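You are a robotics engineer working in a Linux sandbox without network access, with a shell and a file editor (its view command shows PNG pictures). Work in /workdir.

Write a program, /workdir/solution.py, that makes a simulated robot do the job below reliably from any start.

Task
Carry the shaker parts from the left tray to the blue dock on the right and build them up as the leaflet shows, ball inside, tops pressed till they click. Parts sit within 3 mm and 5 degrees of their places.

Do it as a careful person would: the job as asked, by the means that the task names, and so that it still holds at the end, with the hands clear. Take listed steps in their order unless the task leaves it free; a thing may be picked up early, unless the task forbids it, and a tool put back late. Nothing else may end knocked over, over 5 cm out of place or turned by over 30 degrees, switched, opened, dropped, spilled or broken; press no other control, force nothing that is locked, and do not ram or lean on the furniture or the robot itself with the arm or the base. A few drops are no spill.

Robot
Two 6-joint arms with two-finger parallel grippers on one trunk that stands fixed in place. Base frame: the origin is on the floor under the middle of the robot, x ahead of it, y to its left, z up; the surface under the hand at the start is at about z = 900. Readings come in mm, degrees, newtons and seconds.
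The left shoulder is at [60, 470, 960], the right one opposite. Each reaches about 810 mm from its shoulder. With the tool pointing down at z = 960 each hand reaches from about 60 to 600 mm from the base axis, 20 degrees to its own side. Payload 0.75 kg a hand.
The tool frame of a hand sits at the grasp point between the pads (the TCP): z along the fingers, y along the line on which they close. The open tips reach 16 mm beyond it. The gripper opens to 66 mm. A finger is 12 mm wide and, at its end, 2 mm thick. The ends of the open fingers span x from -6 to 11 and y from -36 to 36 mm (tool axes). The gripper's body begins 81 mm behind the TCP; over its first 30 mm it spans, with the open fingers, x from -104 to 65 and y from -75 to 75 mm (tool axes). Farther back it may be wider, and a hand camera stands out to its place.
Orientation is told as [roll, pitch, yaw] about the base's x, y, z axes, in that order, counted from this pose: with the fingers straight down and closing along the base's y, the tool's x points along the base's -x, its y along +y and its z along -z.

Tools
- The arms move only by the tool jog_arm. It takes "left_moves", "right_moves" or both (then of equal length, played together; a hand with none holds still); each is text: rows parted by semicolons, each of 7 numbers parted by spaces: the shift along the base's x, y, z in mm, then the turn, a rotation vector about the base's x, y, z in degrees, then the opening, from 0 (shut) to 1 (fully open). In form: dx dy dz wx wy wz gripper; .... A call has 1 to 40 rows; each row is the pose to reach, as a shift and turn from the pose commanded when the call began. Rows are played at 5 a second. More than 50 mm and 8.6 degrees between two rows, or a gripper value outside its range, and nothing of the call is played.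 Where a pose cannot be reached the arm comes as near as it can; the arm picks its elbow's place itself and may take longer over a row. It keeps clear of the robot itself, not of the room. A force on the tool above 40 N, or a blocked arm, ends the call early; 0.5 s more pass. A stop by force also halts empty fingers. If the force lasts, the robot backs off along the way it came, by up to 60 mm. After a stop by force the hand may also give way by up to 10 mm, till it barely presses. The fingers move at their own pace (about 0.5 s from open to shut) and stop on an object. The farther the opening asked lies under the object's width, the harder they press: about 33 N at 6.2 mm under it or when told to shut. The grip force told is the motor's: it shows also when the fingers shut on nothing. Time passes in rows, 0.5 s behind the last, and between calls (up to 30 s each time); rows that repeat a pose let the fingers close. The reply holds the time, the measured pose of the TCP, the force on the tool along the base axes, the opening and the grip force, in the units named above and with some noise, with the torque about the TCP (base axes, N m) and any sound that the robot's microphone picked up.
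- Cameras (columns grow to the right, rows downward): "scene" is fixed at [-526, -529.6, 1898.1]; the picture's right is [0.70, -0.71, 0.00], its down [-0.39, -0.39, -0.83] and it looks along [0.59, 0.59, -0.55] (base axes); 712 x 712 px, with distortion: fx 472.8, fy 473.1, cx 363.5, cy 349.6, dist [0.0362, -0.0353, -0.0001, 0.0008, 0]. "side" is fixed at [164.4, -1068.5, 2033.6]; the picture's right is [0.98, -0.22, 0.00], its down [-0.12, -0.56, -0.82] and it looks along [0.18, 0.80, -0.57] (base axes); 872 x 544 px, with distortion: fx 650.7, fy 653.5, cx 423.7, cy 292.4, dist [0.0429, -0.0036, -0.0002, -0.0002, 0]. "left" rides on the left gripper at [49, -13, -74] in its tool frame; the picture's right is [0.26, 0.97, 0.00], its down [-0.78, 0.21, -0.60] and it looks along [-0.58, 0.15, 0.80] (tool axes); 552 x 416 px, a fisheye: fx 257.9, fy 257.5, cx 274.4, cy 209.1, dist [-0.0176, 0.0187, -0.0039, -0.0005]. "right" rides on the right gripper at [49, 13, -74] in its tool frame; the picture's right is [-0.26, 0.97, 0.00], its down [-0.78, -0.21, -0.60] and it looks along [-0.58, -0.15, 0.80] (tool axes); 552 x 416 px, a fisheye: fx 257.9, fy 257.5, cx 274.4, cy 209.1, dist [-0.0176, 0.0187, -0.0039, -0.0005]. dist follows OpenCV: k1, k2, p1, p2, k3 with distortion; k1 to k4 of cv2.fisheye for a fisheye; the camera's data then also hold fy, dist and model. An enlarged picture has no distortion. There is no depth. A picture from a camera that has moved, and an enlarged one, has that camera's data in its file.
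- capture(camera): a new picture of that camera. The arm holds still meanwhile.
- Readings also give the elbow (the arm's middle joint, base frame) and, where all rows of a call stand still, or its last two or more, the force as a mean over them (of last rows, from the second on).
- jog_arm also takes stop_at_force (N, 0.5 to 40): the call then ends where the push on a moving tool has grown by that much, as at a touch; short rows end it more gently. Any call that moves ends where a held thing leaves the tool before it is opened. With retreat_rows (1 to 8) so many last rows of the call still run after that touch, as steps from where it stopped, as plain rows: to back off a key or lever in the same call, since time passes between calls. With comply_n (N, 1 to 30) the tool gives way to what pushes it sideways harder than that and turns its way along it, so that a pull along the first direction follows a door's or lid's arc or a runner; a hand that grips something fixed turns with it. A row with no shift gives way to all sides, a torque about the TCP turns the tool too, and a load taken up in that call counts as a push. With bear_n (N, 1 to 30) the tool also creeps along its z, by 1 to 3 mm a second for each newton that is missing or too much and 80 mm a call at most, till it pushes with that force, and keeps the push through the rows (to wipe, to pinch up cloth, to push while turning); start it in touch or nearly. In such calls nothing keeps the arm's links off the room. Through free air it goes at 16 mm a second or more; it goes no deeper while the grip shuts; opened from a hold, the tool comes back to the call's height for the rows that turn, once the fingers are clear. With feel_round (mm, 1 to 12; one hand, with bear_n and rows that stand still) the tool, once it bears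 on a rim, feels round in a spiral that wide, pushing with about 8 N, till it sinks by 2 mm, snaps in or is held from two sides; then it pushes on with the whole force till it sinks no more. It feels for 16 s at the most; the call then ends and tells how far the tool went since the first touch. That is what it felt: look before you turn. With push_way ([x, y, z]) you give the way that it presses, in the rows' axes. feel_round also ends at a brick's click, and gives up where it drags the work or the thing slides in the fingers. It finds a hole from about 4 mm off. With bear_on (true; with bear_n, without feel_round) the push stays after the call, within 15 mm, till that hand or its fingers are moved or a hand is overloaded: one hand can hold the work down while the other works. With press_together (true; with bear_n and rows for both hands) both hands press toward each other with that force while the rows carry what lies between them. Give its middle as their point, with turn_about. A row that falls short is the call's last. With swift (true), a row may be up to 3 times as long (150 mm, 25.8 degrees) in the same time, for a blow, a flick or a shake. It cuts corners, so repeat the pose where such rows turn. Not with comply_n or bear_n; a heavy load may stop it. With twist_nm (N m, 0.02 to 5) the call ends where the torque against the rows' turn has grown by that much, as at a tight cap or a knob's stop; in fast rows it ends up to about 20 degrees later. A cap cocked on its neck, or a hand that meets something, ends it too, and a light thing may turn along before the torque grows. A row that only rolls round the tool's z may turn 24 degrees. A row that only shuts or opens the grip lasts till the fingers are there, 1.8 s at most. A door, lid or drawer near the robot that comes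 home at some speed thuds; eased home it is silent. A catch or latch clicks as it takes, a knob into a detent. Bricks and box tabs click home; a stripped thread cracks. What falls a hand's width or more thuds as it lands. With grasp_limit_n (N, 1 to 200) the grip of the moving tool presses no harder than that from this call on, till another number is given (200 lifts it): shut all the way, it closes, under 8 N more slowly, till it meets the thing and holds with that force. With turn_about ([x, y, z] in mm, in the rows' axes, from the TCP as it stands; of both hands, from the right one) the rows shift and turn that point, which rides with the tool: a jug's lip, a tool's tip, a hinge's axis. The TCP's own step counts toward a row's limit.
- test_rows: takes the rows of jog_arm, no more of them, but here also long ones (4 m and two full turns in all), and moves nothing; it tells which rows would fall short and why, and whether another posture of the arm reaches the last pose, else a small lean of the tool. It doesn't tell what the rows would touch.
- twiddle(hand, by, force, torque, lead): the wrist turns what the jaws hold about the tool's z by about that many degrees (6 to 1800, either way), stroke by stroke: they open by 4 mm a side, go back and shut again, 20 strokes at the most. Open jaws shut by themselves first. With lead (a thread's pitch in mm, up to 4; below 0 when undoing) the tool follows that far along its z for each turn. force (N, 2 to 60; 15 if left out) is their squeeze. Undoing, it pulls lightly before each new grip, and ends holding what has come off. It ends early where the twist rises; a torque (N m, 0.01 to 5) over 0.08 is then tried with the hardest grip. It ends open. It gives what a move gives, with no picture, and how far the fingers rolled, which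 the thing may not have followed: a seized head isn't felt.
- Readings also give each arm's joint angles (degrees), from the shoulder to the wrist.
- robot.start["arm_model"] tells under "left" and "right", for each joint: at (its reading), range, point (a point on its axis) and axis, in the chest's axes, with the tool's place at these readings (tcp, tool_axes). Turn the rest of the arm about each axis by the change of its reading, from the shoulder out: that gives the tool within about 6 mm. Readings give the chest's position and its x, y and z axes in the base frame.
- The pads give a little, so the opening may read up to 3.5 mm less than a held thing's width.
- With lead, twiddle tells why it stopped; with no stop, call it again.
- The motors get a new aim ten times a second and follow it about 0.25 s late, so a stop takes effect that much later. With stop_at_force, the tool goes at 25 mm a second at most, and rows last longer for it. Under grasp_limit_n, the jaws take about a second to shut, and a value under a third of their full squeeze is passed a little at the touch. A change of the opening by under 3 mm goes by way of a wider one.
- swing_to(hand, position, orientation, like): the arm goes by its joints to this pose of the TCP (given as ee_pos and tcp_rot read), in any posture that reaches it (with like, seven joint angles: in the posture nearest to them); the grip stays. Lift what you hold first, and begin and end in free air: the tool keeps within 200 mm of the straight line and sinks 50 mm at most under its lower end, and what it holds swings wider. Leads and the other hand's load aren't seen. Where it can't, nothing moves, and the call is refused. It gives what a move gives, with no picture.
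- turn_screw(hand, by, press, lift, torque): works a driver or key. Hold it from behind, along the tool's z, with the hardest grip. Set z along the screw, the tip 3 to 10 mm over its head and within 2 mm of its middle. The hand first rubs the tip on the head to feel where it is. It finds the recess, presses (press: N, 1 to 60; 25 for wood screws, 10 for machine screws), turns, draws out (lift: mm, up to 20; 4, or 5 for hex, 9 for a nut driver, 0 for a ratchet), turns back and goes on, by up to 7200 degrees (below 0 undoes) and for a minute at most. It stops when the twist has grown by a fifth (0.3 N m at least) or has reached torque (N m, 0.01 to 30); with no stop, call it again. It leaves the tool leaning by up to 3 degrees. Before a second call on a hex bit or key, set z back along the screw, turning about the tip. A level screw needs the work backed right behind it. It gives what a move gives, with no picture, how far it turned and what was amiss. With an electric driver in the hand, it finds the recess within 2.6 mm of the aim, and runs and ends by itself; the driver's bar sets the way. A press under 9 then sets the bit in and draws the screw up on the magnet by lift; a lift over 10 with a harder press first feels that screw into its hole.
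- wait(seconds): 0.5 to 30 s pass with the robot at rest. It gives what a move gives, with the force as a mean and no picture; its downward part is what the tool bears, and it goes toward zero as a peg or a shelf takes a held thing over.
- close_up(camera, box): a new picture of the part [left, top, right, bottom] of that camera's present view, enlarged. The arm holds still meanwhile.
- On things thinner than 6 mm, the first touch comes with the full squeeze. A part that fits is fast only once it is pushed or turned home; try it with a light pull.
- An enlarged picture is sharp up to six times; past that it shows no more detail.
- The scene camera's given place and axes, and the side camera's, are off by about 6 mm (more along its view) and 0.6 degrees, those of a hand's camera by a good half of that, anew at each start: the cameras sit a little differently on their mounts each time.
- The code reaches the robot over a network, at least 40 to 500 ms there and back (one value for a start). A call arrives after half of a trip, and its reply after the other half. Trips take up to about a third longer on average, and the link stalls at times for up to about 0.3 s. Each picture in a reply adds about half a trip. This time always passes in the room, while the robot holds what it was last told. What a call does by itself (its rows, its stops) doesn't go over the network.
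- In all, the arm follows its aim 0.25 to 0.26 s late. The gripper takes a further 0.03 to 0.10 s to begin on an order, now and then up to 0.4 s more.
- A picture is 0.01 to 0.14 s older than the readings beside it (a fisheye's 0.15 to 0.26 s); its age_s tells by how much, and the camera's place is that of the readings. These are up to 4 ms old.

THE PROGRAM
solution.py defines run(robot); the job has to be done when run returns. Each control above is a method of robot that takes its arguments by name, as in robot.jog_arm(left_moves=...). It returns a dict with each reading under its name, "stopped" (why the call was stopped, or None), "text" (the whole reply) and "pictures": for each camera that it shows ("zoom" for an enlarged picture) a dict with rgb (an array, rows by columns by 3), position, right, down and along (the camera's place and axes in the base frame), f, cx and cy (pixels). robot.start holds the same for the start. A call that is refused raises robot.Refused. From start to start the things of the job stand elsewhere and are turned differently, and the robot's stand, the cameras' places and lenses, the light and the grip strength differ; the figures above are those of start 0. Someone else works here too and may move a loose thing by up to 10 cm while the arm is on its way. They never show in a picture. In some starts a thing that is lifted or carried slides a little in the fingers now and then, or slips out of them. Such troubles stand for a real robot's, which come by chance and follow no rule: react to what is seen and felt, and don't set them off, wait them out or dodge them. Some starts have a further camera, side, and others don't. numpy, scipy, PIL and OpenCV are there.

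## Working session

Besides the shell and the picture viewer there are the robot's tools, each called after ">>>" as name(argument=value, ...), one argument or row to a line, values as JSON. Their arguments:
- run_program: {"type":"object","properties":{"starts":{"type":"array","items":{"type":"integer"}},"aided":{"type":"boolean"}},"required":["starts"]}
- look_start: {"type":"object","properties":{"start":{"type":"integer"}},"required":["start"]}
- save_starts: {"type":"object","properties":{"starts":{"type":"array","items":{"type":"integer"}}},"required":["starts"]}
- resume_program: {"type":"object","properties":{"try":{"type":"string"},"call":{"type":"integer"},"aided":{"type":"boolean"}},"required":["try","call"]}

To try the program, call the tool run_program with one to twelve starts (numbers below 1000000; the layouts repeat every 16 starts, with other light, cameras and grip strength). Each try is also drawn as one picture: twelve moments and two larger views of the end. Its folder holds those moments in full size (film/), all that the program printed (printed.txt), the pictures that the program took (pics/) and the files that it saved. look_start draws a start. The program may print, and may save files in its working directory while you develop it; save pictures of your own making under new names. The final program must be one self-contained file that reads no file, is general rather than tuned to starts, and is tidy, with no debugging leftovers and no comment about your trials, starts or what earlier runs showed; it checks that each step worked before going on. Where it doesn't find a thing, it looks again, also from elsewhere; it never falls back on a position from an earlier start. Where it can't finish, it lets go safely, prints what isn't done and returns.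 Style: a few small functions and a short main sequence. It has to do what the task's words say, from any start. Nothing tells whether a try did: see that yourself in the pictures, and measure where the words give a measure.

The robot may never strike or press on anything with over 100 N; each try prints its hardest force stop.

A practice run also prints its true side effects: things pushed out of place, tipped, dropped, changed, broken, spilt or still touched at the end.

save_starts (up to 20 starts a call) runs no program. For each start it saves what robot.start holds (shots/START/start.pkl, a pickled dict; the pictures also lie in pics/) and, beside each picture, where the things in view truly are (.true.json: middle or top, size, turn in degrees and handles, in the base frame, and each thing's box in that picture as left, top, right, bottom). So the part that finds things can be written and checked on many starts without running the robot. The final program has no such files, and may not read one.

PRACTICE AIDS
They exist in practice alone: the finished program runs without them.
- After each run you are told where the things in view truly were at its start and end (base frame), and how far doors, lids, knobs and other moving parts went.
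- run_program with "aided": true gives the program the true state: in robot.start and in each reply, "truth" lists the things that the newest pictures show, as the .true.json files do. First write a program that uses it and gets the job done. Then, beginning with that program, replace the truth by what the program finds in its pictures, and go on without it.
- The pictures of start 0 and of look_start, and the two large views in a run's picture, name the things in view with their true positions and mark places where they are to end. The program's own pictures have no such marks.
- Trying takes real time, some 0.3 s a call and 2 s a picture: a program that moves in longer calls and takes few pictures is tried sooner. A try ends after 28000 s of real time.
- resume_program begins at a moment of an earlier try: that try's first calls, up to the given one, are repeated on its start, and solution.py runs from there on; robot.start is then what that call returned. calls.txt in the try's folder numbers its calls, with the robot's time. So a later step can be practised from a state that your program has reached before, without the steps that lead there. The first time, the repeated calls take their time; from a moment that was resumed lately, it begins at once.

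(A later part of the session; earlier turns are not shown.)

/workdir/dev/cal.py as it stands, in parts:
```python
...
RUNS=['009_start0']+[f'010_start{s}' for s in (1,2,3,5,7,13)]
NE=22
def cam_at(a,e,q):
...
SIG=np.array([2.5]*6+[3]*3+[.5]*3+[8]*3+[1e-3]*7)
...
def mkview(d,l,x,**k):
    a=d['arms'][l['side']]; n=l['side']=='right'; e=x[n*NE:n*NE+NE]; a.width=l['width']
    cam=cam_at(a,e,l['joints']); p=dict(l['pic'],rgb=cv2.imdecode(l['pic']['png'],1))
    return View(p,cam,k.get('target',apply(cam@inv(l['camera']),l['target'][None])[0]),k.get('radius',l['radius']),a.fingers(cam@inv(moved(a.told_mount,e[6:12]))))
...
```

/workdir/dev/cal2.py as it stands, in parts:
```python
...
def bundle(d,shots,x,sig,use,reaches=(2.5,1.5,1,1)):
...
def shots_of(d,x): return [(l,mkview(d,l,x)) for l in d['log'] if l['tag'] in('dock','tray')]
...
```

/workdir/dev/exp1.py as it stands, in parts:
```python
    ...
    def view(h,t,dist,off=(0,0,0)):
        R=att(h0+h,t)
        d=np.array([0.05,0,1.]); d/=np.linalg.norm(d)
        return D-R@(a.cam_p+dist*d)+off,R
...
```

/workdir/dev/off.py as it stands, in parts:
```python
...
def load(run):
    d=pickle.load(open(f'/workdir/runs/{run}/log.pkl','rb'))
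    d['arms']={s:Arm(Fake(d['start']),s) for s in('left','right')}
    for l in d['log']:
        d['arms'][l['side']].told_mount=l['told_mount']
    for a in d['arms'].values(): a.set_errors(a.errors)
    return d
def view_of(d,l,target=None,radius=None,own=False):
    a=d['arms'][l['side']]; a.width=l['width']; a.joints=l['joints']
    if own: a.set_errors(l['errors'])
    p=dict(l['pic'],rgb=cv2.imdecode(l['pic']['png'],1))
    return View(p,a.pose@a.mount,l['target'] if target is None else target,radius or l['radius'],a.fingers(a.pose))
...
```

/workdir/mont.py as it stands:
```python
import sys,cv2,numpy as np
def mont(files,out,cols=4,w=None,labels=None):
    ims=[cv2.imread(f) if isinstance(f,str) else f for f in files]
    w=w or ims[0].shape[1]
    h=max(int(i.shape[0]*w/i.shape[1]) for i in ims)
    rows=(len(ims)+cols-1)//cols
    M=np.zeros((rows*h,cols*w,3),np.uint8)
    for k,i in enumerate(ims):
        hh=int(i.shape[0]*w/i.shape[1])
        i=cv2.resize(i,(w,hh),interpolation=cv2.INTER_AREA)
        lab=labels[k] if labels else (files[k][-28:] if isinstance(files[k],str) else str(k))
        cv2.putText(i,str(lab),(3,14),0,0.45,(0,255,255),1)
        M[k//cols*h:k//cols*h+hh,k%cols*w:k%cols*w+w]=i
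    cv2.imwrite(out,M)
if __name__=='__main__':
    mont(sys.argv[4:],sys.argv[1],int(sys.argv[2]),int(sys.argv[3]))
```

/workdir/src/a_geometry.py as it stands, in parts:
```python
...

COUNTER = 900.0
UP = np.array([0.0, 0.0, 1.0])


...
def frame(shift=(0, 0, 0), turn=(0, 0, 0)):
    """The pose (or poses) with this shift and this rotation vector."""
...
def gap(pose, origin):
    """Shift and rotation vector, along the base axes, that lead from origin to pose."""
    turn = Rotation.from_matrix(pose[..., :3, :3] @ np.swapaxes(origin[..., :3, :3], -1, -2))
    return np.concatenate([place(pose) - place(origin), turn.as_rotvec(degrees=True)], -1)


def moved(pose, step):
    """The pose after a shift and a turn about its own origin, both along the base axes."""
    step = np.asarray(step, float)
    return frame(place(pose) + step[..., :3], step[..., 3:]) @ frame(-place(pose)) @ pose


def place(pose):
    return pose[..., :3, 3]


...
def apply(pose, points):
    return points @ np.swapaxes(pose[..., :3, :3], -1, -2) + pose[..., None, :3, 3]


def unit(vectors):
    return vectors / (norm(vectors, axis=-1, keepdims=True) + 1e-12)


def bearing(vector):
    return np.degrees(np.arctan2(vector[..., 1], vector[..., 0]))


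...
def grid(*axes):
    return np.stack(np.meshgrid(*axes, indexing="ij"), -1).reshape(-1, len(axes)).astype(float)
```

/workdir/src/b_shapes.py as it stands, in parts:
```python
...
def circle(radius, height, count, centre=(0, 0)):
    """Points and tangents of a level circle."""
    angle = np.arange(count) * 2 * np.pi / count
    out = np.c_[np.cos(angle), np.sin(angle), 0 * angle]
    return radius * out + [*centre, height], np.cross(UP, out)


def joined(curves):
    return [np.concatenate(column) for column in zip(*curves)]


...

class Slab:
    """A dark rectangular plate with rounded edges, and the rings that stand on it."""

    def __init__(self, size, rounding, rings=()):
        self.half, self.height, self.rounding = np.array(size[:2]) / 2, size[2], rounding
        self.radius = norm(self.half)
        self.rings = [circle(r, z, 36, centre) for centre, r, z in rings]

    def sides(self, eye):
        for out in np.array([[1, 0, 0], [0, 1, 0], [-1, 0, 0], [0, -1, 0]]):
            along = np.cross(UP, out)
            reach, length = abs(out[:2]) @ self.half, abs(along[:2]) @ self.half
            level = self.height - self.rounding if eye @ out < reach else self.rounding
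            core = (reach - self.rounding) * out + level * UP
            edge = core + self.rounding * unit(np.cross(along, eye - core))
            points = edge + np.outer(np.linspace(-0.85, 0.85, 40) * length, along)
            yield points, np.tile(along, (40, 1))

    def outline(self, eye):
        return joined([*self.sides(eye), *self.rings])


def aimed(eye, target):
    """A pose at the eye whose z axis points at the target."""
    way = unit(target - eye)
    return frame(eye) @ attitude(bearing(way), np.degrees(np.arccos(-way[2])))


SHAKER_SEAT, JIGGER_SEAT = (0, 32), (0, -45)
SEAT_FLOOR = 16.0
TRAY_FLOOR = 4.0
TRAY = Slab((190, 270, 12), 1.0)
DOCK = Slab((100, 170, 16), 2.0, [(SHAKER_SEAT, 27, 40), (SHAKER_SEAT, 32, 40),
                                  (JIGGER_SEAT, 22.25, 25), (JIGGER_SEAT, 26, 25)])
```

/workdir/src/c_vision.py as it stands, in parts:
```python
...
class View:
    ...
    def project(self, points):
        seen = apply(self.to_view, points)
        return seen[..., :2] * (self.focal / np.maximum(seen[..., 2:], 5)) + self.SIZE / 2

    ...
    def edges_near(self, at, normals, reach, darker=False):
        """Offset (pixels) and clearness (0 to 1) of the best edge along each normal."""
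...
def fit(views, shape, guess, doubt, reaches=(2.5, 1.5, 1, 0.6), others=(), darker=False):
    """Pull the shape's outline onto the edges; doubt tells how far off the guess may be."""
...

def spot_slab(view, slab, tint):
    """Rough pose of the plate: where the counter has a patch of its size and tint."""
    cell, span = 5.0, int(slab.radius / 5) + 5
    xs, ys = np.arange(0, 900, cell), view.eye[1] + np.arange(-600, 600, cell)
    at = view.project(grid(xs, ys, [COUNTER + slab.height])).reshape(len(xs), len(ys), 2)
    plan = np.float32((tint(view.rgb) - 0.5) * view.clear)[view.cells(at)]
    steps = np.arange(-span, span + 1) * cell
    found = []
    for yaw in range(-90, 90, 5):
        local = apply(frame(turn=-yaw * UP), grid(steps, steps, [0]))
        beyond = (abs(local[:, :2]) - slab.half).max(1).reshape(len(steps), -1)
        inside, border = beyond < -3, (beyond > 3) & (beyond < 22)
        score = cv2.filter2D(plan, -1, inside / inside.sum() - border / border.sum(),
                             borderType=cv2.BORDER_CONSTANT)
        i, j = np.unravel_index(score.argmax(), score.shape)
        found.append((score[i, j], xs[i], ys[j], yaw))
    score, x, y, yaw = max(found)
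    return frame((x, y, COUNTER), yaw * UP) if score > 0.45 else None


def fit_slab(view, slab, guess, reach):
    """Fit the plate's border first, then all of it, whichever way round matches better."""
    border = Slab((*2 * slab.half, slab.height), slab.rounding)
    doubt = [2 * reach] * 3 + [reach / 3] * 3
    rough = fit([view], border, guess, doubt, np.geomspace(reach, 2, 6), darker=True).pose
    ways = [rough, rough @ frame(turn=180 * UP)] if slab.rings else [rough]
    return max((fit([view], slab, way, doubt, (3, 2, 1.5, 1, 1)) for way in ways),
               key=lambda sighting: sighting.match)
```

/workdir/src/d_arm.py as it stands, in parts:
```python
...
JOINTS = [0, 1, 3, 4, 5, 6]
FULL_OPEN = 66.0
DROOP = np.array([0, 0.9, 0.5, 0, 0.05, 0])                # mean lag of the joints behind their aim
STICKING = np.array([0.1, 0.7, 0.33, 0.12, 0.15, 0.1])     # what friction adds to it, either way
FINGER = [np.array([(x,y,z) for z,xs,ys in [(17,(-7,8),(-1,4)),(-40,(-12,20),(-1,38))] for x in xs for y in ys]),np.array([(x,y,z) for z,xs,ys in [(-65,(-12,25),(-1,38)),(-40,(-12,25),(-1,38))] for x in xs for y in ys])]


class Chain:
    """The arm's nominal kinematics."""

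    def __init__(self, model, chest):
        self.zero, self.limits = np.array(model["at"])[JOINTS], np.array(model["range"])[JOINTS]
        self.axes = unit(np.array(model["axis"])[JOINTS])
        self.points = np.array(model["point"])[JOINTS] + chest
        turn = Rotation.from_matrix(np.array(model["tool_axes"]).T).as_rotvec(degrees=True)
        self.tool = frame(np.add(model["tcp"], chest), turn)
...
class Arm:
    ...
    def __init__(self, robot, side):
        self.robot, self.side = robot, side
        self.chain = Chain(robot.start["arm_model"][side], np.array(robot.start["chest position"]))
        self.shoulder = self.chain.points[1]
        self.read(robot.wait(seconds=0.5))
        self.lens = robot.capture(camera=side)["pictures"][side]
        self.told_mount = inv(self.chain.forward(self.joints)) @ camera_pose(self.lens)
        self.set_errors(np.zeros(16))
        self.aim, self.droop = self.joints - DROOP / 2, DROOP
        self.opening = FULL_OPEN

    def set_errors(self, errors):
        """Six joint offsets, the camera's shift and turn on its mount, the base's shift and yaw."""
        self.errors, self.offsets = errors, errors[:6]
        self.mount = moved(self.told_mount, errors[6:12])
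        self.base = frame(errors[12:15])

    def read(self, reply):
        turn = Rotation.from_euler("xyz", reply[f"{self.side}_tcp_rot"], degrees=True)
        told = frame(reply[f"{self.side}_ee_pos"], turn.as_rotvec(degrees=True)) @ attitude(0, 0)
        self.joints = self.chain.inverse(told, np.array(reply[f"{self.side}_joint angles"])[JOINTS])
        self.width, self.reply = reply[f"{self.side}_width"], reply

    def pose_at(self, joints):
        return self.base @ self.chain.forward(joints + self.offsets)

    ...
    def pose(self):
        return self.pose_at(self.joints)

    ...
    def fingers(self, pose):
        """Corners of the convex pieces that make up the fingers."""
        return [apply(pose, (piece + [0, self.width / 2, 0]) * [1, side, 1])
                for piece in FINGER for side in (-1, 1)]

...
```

View /workdir/v/a.png

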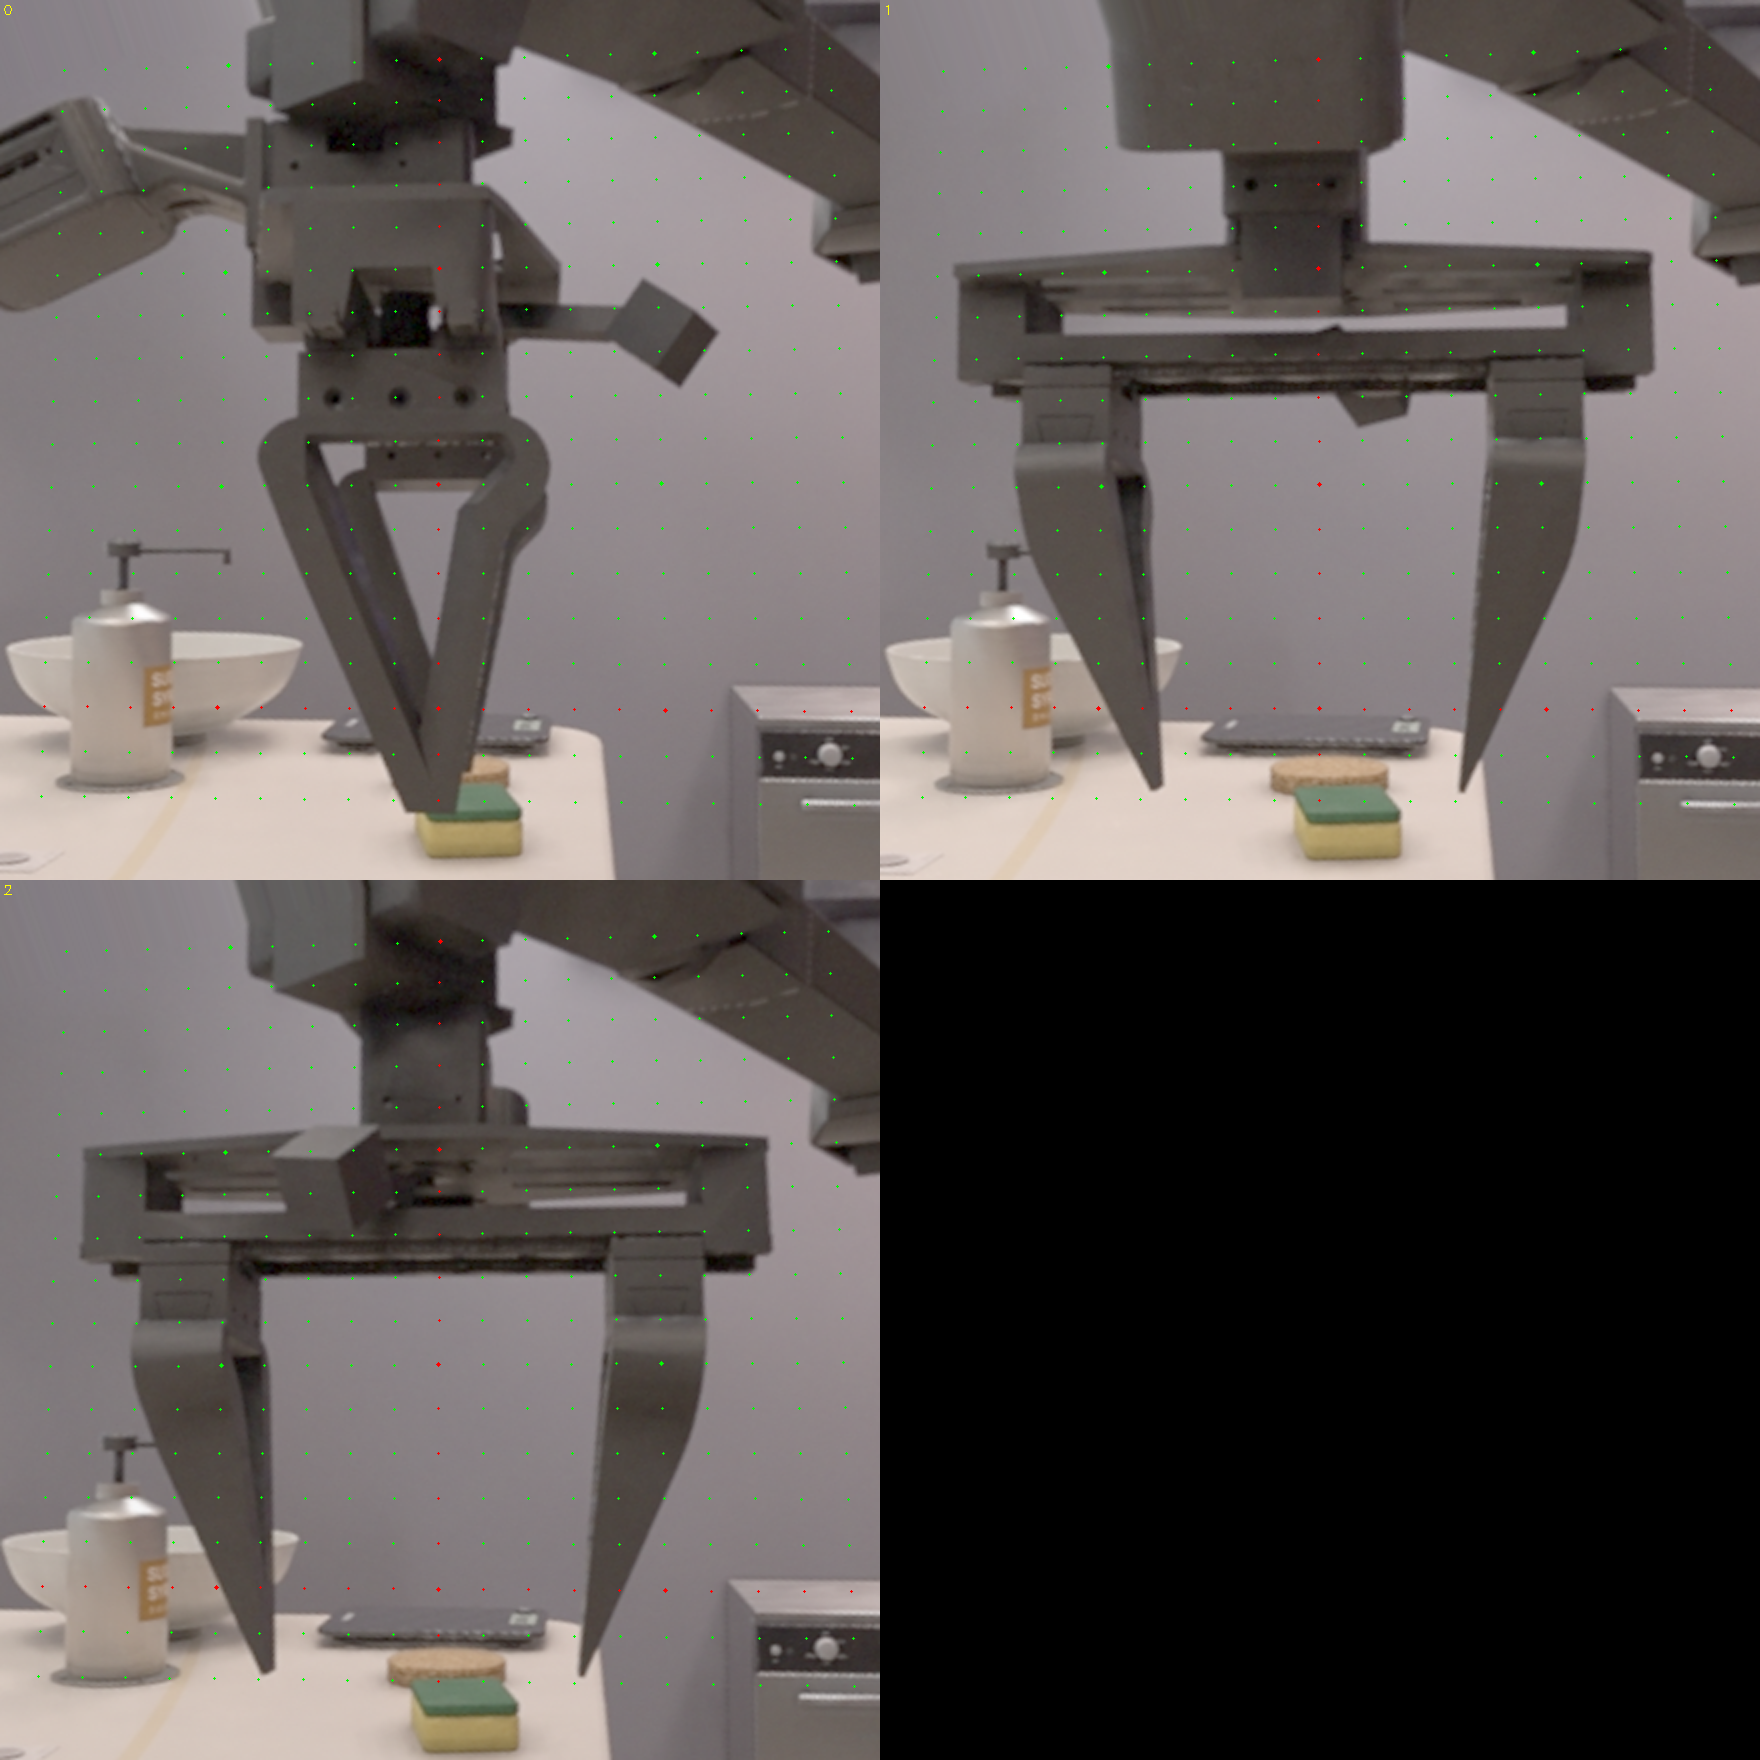

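```bash
cd /workdir && rm -f v/*.png; cat > dev/t.py <<'E'
exec(open('/workdir/dev/cal2.py').read())
X=pickle.load(open('dev/X.pkl','rb')); ims=[];labs=[]
for run in RUNS[:6]:
    d=load(run); x=X[run]
    for l in d['log'][:2]:
        a=d['arms'][l['side']]; n=l['side']=='right'; e=x[n*NE:n*NE+NE]
        tool=cam_at(a,e,l['joints'])@inv(moved(a.told_mount,e[6:12]))
        for s in(1,-1):
            v=mkview(d,l,x,target=apply(tool,np.array([[3,s*33,10.]]))[0],radius=20)
            im=(255*(v.rgb/255)**.5).astype(np.uint8)[...,::-1].copy()
            w=l['width']/2
            pts=np.array([[-9.6,s*(w+1.8),0],[-1.6,s*w,16],[8.5,s*w,16],[14,s*(w+1.8),0],[8.5,s*w,16],[8.5,s*(w+2),16],[14,s*(w+10),0]])
            cv2.polylines(im,[np.int32(v.project(apply(tool,pts))*16)],False,(0,255,0),1,cv2.LINE_AA,4)
            ims.append(np.ascontiguousarray(np.rot90(im,-1))); labs.append(f'{run} {l["side"]}')
mont(ims,'v/a.png',8,240,labs)
E
python dev/t.py
```

```text
(no output)
```

View /workdir/v/a.png

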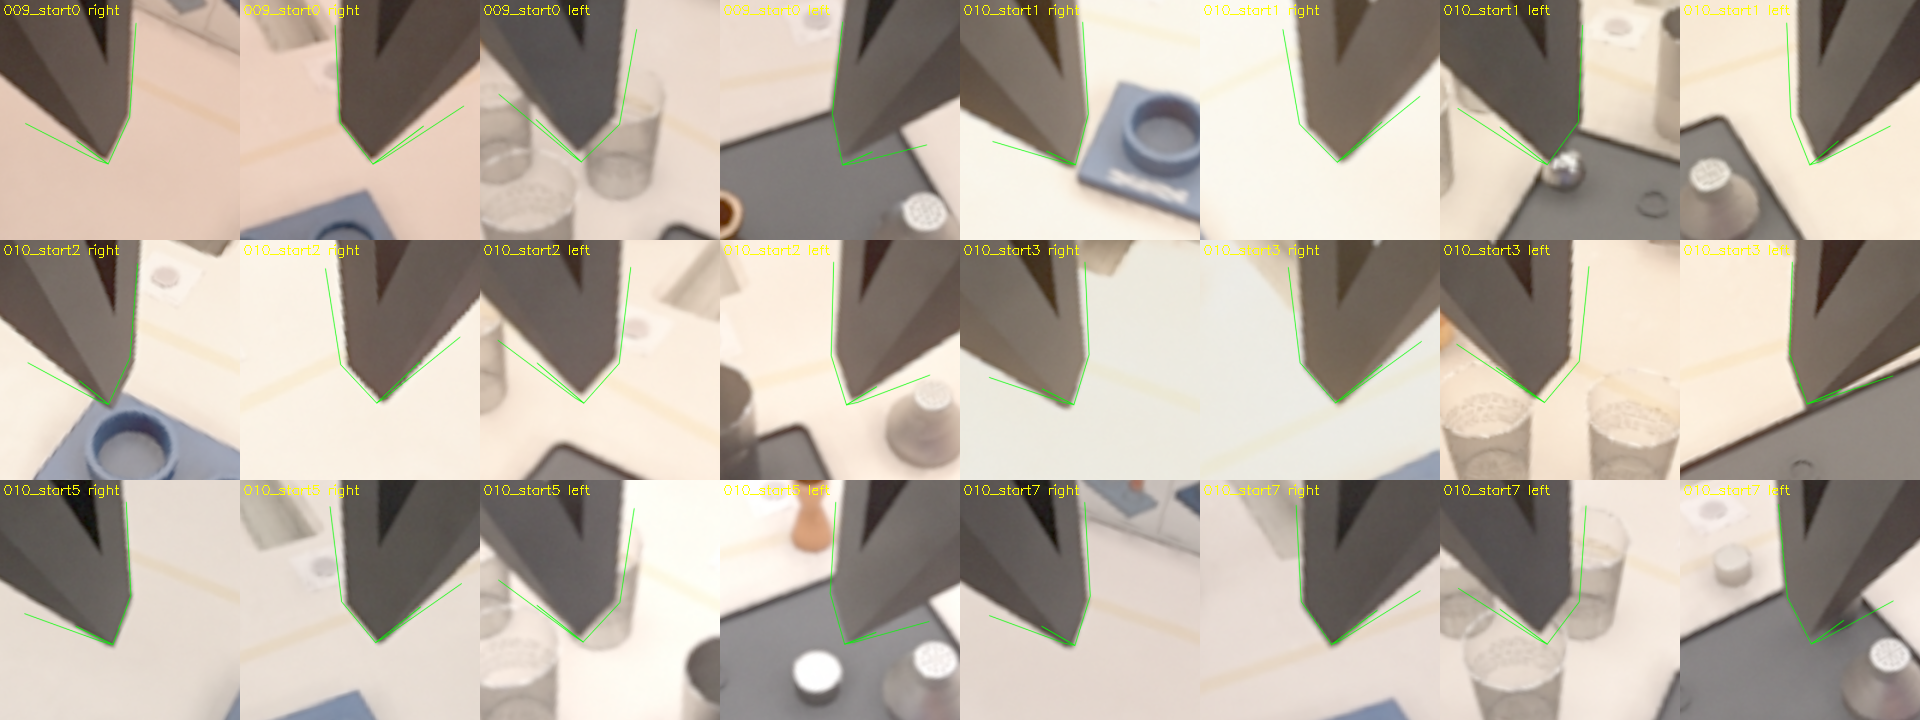

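```bash
cd /workdir && rm -f v/*.png; cat > dev/t.py <<'E'
exec(open('/workdir/dev/cal2.py').read())
X=pickle.load(open('dev/X.pkl','rb')); far=lambda a,dock:a<-1; cams=[]
for run in RUNS:
    d=load(run); x,H,_,_=bundle(d,shots_of(d,X[run]),X[run],np.r_[SIG[:15],[.5,.5]+[1e-3]*5],far,(1,)); C=inv(H)
    for l in d['log'][:2]:
        a=d['arms'][l['side']]; n=l['side']=='right'; e=x[n*NE:n*NE+NE]; i=slice(n*NE+6,n*NE+12)
        tool=cam_at(a,e,l['joints'])@inv(moved(a.told_mount,e[6:12]))
        v=mkview(d,l,x,target=apply(tool,np.array([[3,0,0.]]))[0],radius=70)
        cams.append((v,a.told_mount,e[6:12],np.linalg.cholesky(inv(C[i,i])).T,l['width']/2))
def pts(g,w):
    xl,xh,yi,yo,Xl,Xh,Yi,Yo=g; out=[]
    for s in(1,-1):
        for p,q,t in(((xl,yi,16),(Xl,Yi,-34),np.linspace(.04,.8,20)),((xl,yi,16),(xh,yi,16),np.linspace(.2,.8,10)),((xh,yo,16),(Xh,Yo,-34),np.linspace(.04,.6,20))):
            p,q=((np.array(u)+[0,w,0])*[1,s,1] for u in(p,q)); out.append((p+np.outer(t,q-p),np.tile(unit(q-p),(len(t),1))))
    return joined(out)
g0=np.array([-1.6,8.5,0,2,-23,19,5.6,23]); p=np.r_[g0,np.zeros(6*len(cams))]
def proj(p,k,shift=0):
    v,tm,e,W,w=cams[k]; P,T=pts(p[:8],w); return v.project(apply(v.camera@inv(moved(tm,e+p[8+6*k:14+6*k])),P+shift*T))
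for reach in(3,2,1.5,1,1):
    E=[]
    for k,c in enumerate(cams):
        at=proj(p,k); nr=unit(proj(p,k,.1)-at)[:,::-1]*[-1,1]; o,w=c[0].edges_near(at,nr,reach/c[0].scale); E.append((at+nr*o[:,None],nr,w))
    def res(p): return np.concatenate([((proj(p,k)-E[k][0])*E[k][1]).sum(1)*E[k][2]*cams[k][0].scale/.3 for k in range(len(cams))]+[c[3]@p[8+6*k:14+6*k]*.5 for k,c in enumerate(cams)]+[(p[:8]-g0)/2])
    r=least_squares(res,p,loss='cauchy',max_nfev=8); p=r.x; print(p[:8],np.median(abs(r.fun[:1400]))*.3)
print(p[8:].reshape(-1,6)); print([round(norm(c[3]@p[8+6*k:14+6*k]),1) for k,c in enumerate(cams)])
E
time python dev/t.py; python - <<'E'
import pickle
d=pickle.load(open('/workdir/runs/008_start0/log.pkl','rb'))
print(type(d), d.keys() if isinstance(d,dict) else len(d))
L=d['log'] if isinstance(d,dict) else d
print(L[-1].keys()); print([l['tag'] for l in L]); print({k:(type(v),getattr(v,'shape',None)) for k,v in L[-1].items()}); print(L[-1]['pic'].keys() if 'pic' in L[-1] else '')
E
```

```text
[ -1.12   8.4    0.4    2.24 -21.97  18.69   6.36  23.04] 0.12145322821477687
[ -1.37   8.01   0.41   3.03 -19.7   18.43   5.47  23.5 ] 0.03439973635969458
[ -1.39   8.05   0.4    2.83 -19.18  18.45   5.18  23.45] 0.030700176922635866
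[ -1.28   8.22   0.33   2.54 -19.01  18.58   5.1   23.3 ] 0.03034822452786071
[ -1.13   8.38   0.26   2.33 -18.76  18.77   4.97  23.04] 0.02994863938741231
[[ 1.27 -0.13  0.22 -0.03 -0.29  0.06]
 [ 0.86 -0.25  1.91 -0.08 -0.13  0.37]
 [-0.93  0.42  0.37  0.08  0.19  0.02]
 [ 0.61  1.02  0.04  0.03 -0.06 -0.16]
 [ 0.11  1.38 -1.03  0.1  -0.05  0.08]
 [ 0.02  0.16  2.34  0.02 -0.04 -0.07]
 [-0.95 -0.13 -0.25 -0.04  0.2   0.1 ]
 [-1.01 -1.67  0.84 -0.19  0.12 -0.4 ]
 [-0.12  0.6  -0.62  0.15  0.04 -0.13]
 [-0.34  0.05  1.74 -0.01  0.04  0.07]
 [-0.09 -0.1  -0.71 -0.04  0.03  0.1 ]
 [ 0.61 -0.89  2.28 -0.16 -0.11  0.28]
 [ 0.45  0.08 -0.41 -0.03 -0.1   0.26]
 [-0.47 -0.13  0.71  0.    0.06 -0.16]]
[np.float64(3.6), np.float64(4.2), np.float64(2.9), np.float64(8.8), np.float64(12.9), np.float64(4.7), np.float64(2.8), np.float64(2.9), np.float64(3.7), np.float64(4.7), np.float64(2.4), np.float64(5.0), np.float64(2.0), np.float64(1.3)]
<class 'dict'> dict_keys(['log', 'start'])
dict_keys(['side', 'p', 'R', 'cp', 'cR', 'q', 'w', 'F', 'pic', 'tag', 'op', 'oR'])
[('survey',), ('tray',), ('survey',), ('tray',), ('survey',), ('tray',), ('survey',), ('tray',), ('shaker tin', 0, 10), ('shaker tin', 0, 30), ('shaker tin', -20, 45), ('shaker tin', 20, 20), ('chilling ball', 0, 10), ('chilling ball', 0, 30), ('chilling ball', -20, 45), ('chilling ball', 20, 20), ('copper jigger', 0, 10), ('copper jigger', 0, 30), ('copper jigger', -20, 45), ('copper jigger', 20, 20), ('strainer top', 0, 10), ('strainer top', 0, 30), ('strainer top', -20, 45), ('strainer top', 20, 20), ('shaker cap', 0, 10), ('shaker cap', 0, 30), ('shaker cap', -20, 45), ('shaker cap', 20, 20), ('other',), ('other',), ('other',), ('other',)]
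{'side': (<class 'str'>, None), 'p': (<class 'numpy.ndarray'>, (3,)), 'R': (<class 'numpy.ndarray'>, (3, 3)), 'cp': (<class 'numpy.ndarray'>, (3,)), 'cR': (<class 'numpy.ndarray'>, (3, 3)), 'q': (<class 'list'>, None), 'w': (<class 'float'>, None), 'F': (<class 'list'>, None), 'pic': (<class 'dict'>, None), 'tag': (<class 'tuple'>, None), 'op': (<class 'numpy.ndarray'>, (3,)), 'oR': (<class 'numpy.ndarray'>, (3, 3))}
dict_keys(['position', 'right', 'down', 'along', 'f', 'cx', 'cy', 'age_s', 'rgb'])
real	0m12.169s
user	0m15.525s
sys	0m0.300s
```

```bash
cd /workdir && python - <<'E'
import re
p='src/b_shapes.py'; s=open(p).read()
a=s.index('class Slab:'); b=s.index('def aimed')
s=s[:a]+'''class Slab:
    """A dark rectangular plate with rounded edges, and the rings that stand on it."""

    def __init__(self, size, rounding, rings=()):
        self.half, self.height, self.rounding = np.array(size[:2]) / 2, size[2], rounding
        self.radius = norm(self.half)
        self.rings = [circle(r, z, 36, centre) for centre, r, z in rings]

    def far_sides(self, eye):
        for out in np.array([[1, 0, 0], [0, 1, 0], [-1, 0, 0], [0, -1, 0]]):
            reach, along = abs(out[:2]) @ self.half, np.cross(UP, out) * [*self.half, 0]
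            if eye @ out < reach:
                core = (reach - self.rounding) * out + (self.height - self.rounding) * UP
                edge = core + self.rounding * unit(np.cross(along, eye - core))
                yield segment(edge - along, edge + along, 40)

    def outline(self, eye):
        return joined([*self.far_sides(eye), *self.rings])


class Fingertips:
    """The edges of the open fingers, as the hand's own camera sees them."""

    EDGES = np.array([[(-1.1, 0.25, 16), (-15.25, 4.05, -24)], [(-1.1, 0.25, 16), (8.4, 0.25, 16)],
                      [(8.4, 2.35, 16), (14.6, 14.75, -14)]]) + [0, FULL_OPEN / 2, 0]

    def outline(self, _):
        return joined(segment(*edge * [1, side, 1], 16) for edge in self.EDGES for side in (-1, 1))


'''+s[b:]
s=s.replace('''def joined(curves):''','''def segment(start, end, count):
    """Points and tangents of a straight edge, short of its corners."""
    points = start + np.outer(np.linspace(0.08, 0.92, count), end - start)
    return points, np.tile(unit(end - start), (count, 1))


def joined(curves):''')
open(p,'w').write(s)
p='src/a_geometry.py'; s=open(p).read()
s=s.replace("COUNTER = 900.0\n","COUNTER = 900.0\nFULL_OPEN = 66.0\n")
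open(p,'w').write(s)
p='src/d_arm.py'; s=open(p).read()
s=s.replace("FULL_OPEN = 66.0\n","")
a=s.index('FINGER = ['); b=s.index('class Chain')
s=s[:a]+'''# Sections of a finger: its extent in the tool's x, in y beyond half the opening, and its z.
FINGER = [((-1.5, 8.5), (0, 2.5), [16]), ((-19, 19), (5, 23), [-34]),
          ((-29, 28), (7, 27), [-48]), ((-29, 28), (7, 27), [-66])]


'''+s[b:]
s=s.replace("self.set_errors(np.zeros(16))","self.set_errors(np.zeros(18))")
s=s.replace('''        """Six joint offsets, the camera's shift and turn on its mount, the base's shift and yaw."""''','''        """Six joint offsets, then a shift and turn each for the camera's mount and the shoulder."""''')
s=s.replace("self.base = frame(errors[12:15])","self.base = moved(frame(self.shoulder), errors[12:]) @ frame(-self.shoulder)")
s=s.replace('''        return [apply(pose, (piece + [0, self.width / 2, 0]) * [1, side, 1])
                for piece in FINGER for side in (-1, 1)]''','''        sections = [grid(*section) + [0, self.width / 2, 0] for section in FINGER]
        return [apply(pose, np.concatenate(pair) * [1, side, 1])
                for pair in zip(sections, sections[1:]) for side in (-1, 1)]''')
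open(p,'w').write(s)
E
cat > src/e_calibration.py <<'E'
# ---------------------------------------------------------------- calibration

ARM_DOUBT = np.repeat([1.5, 0.8, 0.8, 3, 2.5, 2, 3, 0.4, 6, 0.4], [1] * 6 + [3] * 4)
VIEW_DOUBT = np.repeat([0.2, 0.05], 3)


class Calibration:
    """Finds both arms' errors, and where the plates lie, from sightings of plates and fingertips."""

    def __init__(self, arms):
        self.shots = {arm: [] for arm in arms}
        self.plates = {}

    def note(self, arm, view, mark, sighting):
        weight = np.linalg.cholesky(inv(inv(sighting.certainty) + np.diag(VIEW_DOUBT ** 2))).T
        self.shots[arm].append((mark, arm.joints, view.camera, sighting.pose, weight))
        start = [arm.errors for arm in self.shots]
        start += [(*pose[:2, 3], bearing(pose[:3, 0])) for pose in self.plates.values()]
        self.assume(least_squares(self.misfit, np.concatenate(start), loss="soft_l1", f_scale=2,
                                  max_nfev=12, ftol=1e-3).x)

    def assume(self, values):
        errors, spots = np.split(values, [len(self.shots) * len(ARM_DOUBT)])
        for arm, own in zip(self.shots, errors.reshape(-1, len(ARM_DOUBT))):
            arm.set_errors(own)
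        for plate, (x, y, yaw) in zip(self.plates, spots.reshape(-1, 3)):
            self.plates[plate] = frame((x, y, COUNTER), yaw * UP)

    def misfit(self, values):
        self.assume(values)
        misses = [arm.errors / ARM_DOUBT for arm in self.shots]
        for arm in filter(self.shots.get, self.shots):
            marks, joints, cameras, seen, weights = map(np.array, zip(*self.shots[arm]))
            tools = arm.pose_at(joints)
            poses = np.array([self.plates.get(mark, tool) for mark, tool in zip(marks, tools)])
            miss = gap(cameras @ inv(tools @ arm.mount) @ poses, seen)
            misses.append((weights @ miss[..., None]).ravel())
        return np.concatenate(misses)

    def add_plate(self, arm, view, plate):
        """Look for the plate where it is expected, else anywhere in the view."""
        familiar = any(shot[0] is plate for shot in self.shots[arm])
        guess = self.plates[plate] if familiar else spot_slab(view, plate)
        if guess is None:
            return False
        sighting = fit_slab(view, plate, guess, 8 if familiar else 20, 2 if self.shots[arm] else 6)
        if sighting.match > 0.7:
            self.plates.setdefault(plate, sighting.pose)
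            self.note(arm, view, plate, sighting)
        return sighting.match > 0.7

    def add_fingertips(self, arm, view):
        rough = fit([view], Fingertips(), arm.pose, [4, 4, 4, 1, 1, 1], (8, 6, 4, 2)).pose
        sighting = fit([view], Fingertips(), rough, [9, 9, 9, 3, 3, 3])
        if sighting.match > 0.8:
            self.note(arm, view, None, sighting)
        return sighting.match > 0.8


E
python - <<'E'
p='/workdir/src/c_vision.py'; s=open(p).read()
s=s.replace("def spot_slab(view, slab, tint):","def spot_slab(view, slab):").replace("    cell, span = 5.0, int(slab.radius / 5) + 5\n","    tint = blueness if slab is DOCK else darkness\n    cell, span = 5.0, int(slab.radius / 5) + 5\n")
s=s.replace("def fit_slab(view, slab, guess, reach):","def fit_slab(view, slab, guess, reach, tilt):").replace("doubt = [2 * reach] * 3 + [reach / 3] * 3","doubt = [2 * reach, 2 * reach, 4 * tilt, tilt, tilt, reach / 3]")
open(p,'w').write(s)
E
cat > dev/t.py <<'E'
exec(open('/workdir/dev/off.py').read())
import time
RUNS=['009_start0']+[f'010_start{s}' for s in (1,2,3,5,7,13)]
CAL={}
_n=Calibration.note
def nn(self,arm,view,mark,s):
    pre=gap(self.plates.get(mark,arm.pose),s.pose); _n(self,arm,view,mark,s); print(f'{s.match:.2f}/{norm(pre[:3]):.0f}',end=' ')
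Calibration.note=nn
for run in RUNS:
    d=load(run); A=d['arms']; c=Calibration(A.values()); t0=time.time()
    def vw(l,**k):
        a=A[l['side']]; a.joints=l['joints']; return view_of(d,l,apply(a.pose@a.mount@inv(l['camera']),l['target'][None])[0])
    for i in [2,5,6,7,9,4,8,3,0, 12,15,16,17,19,14,18,13,1, 10,11,20,21]:
        l=d['log'][i]; a=A[l['side']]; a.joints=l['joints']
        ok=c.add_fingertips(a,view_of(d,l,place(a.pose),70)) if i<2 else c.add_plate(a,vw(l),DOCK if l['tag']=='dock' else TRAY)
        if not ok: print('FAIL',i,end=' ')
    x=np.concatenate([a.errors for a in A.values()]+[(*p[:2,3],bearing(p[:3,0])) for p in c.plates.values()])
    print('\n',run,round(time.time()-t0,1),x[36:]); print(x[:36].reshape(2,-1)); print(norm(c.misfit(x)[36:].reshape(-1,6),axis=1).round(1))
    CAL[int(run.split('start')[1])]=x
pickle.dump(CAL,open('dev/CAL.pkl','wb'))
E
python dev/t.py
```

```text
1.00/0 1.00/4 1.00/5 1.00/1 0.99/1 0.93/2 0.99/1 0.96/0 FAIL 0 0.89/0 0.73/9 0.89/5 0.91/2 0.86/1 0.91/2 0.93/2 0.82/1 FAIL 1 0.89/9 0.93/5 0.89/6 0.83/4 
 009_start0 3.0 [ 428.63 -363.36    0.63  400.51  320.03    4.27]
[[ 0.18 -0.07  0.38 -3.83  0.89  0.96  0.49 -2.98 -1.25  0.27 -0.64  0.   -0.25 -0.57 -0.59  0.38 -0.28 -0.01]
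 [-0.08 -0.17 -0.42  2.37 -2.05 -1.95 -1.15  0.37  5.55  0.1  -0.16 -0.08  0.25  0.57 -0.46  0.13  0.3  -0.01]]
[1.2 7.2 1.4 1.4 1.  1.1 1.5 2.  0.9 1.5 0.9 0.8 2.2 1.4 1.  1.9 2.  1.3 1.  1.4]
0.99/0 FAIL 5 1.00/1 1.00/8 0.98/4 0.97/1 0.95/1 0.96/1 FAIL 0 1.00/0 0.99/7 0.99/5 1.00/0 1.00/1 0.90/1 0.97/3 1.00/2 FAIL 1 0.86/4 0.93/2 0.84/5 0.86/3 
 010_start1 2.9 [ 466.49 -327.56   -0.58  450.82  335.51   -1.12]
[[-0.15  0.75 -0.02  2.62 -1.27  0.44  4.55  0.06 -0.3  -0.12 -0.03 -0.03  0.2   1.51 -0.36  0.01 -0.9   0.01]
 [ 0.06  0.1  -0.32 -2.04  1.84  1.6  -0.35  3.73 -5.17 -0.28 -0.02  0.01 -0.2  -1.52 -0.98 -0.14 -0.11  0.  ]]
[1.  1.  2.2 1.3 1.  1.3 1.4 0.6 1.6 1.7 1.3 0.7 1.2 0.8 1.3 1.3 1.5 0.2 0.8]
1.00/0 0.99/4 1.00/2 1.00/1 1.00/1 0.96/0 1.00/1 0.97/1 FAIL 0 0.94/0 0.92/4 0.92/3 0.93/2 0.96/1 0.93/1 0.91/2 0.95/1 FAIL 1 0.89/28 0.78/2 0.84/1 0.89/2 
 010_start2 3.1 [ 363.35 -270.4    -0.35  352.49  386.74   -0.3 ]
[[ 0.97 -0.37 -0.36 -1.87  0.6   2.76  0.48 -1.48  0.99  0.03  0.17 -0.07 -2.11  2.72 -1.78 -0.01  0.42 -0.07]
 [-1.32  0.06 -0.78  3.39  4.09  0.73  1.49  0.9   1.25 -0.26 -0.17  0.02  2.11 -2.72 -0.65  0.13  0.11 -0.09]]
[0.5 1.5 3.5 0.9 1.3 0.9 0.7 1.8 0.8 1.1 1.  0.9 2.1 2.  1.2 0.8 1.6 3.7 0.6 1.1]
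1.00/0 1.00/2 1.00/2 1.00/0 0.99/0 0.97/1 0.97/1 0.96/1 FAIL 0 0.99/0 1.00/9 0.95/1 0.99/1 1.00/1 0.98/1 0.93/1 0.94/2 FAIL 1 0.95/9 0.98/4 0.76/6 0.82/3 
 010_start3 3.2 [ 370.9  -471.65   -0.22  343.93  177.54    0.57]
[[ 0.87 -0.08 -0.15 -2.31 -1.05 -0.42 -4.74  0.16  0.71  0.33 -0.05  0.03 -0.24 -0.93 -2.36  0.13 -0.1  -0.06]
 [ 0.61  0.46 -0.13 -2.43 -0.11  0.36 -1.44  1.12 -1.74  0.37 -0.09 -0.01  0.23  0.92  0.34 -0.13 -0.47  0.04]]
[1.5 1.2 2.3 1.  0.7 0.9 1.4 1.7 0.7 0.8 1.1 1.  0.9 0.7 0.8 1.7 1.1 1.4 0.6 1. ]
1.00/0 1.00/4 1.00/3 1.00/1 0.98/1 0.95/2 0.95/1 0.94/1 FAIL 0 0.92/0 0.93/9 0.91/1 0.92/0 0.93/2 0.94/2 0.87/2 0.89/1 FAIL 1 0.86/22 0.92/6 0.80/1 0.78/3 
 010_start5 3.2 [ 424.23 -368.81    0.37  398.35  274.86    1.46]
[[ 0.42 -0.04  0.4  -2.41  0.15  0.03 -2.41 -0.76 -3.98 -0.05 -0.43  0.02  0.69 -0.93 -0.28  0.22 -0.32 -0.03]
 [ 1.21  0.23 -0.19 -2.88 -1.24 -1.63 -1.95 -3.48  0.56  0.02 -0.02 -0.02 -0.69  0.93  0.76 -0.33 -0.22  0.08]]
[0.4 0.5 1.8 0.9 0.7 0.9 1.1 1.1 0.8 1.3 0.5 0.9 1.  1.  1.6 1.9 1.3 1.2 0.4 0.8]
0.99/0 FAIL 5 1.00/11 1.00/5 0.96/6 0.92/2 0.93/1 0.95/1 FAIL 0 0.94/0 0.95/6 0.97/1 0.96/1 0.95/1 0.91/1 0.94/1 0.98/1 FAIL 1 0.87/40 0.79/2 0.82/1 0.84/2 
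 010_start7 3.3 [ 433.22 -419.11    0.72  395.31  242.7    -0.63]
[[-1.5  -0.07  0.66  2.87 -0.13  0.67 -0.55  1.62  2.61 -0.2  -0.27 -0.05  3.    1.64  0.55 -0.02 -0.36  0.1 ]
 [ 1.97  0.04 -0.36 -3.98 -4.08 -0.22  3.23 -2.17 -3.57  0.19  0.2   0.03 -3.01 -1.64  0.87 -0.08  0.08  0.12]]
[1.  1.1 2.6 0.9 1.1 0.3 1.5 2.7 1.  1.  1.5 1.6 1.  0.8 2.1 1.3 1.9 0.6 0.7]
1.00/0 1.00/4 1.00/3 1.00/1 0.99/0 0.96/0 0.96/0 0.94/1 FAIL 0 1.00/0 1.00/4 1.00/3 1.00/2 1.00/2 1.00/3 0.98/3 0.98/4 FAIL 1 0.94/20 0.94/0 0.82/8 0.87/2 
 010_start13 3.3 [ 377.16 -271.62    0.17  390.91  348.83   19.74]
[[ 1.47  0.22 -0.45 -4.59 -1.96 -1.65  5.9   0.16 -0.11 -0.1  -0.2   0.04 -0.68  0.35  0.44  0.45 -0.18 -0.09]
 [ 0.65 -0.16 -0.28 -2.18 -1.47  0.17  0.94  1.76  1.64  0.09 -0.07 -0.02  0.68 -0.35 -0.17 -0.13  0.04  0.05]]
[1.2 1.2 4.6 1.5 1.3 2.7 3.2 5.  1.2 1.4 0.6 1.4 0.5 0.9 1.2 0.5 1.6 0.9 1.2 1. ]
```

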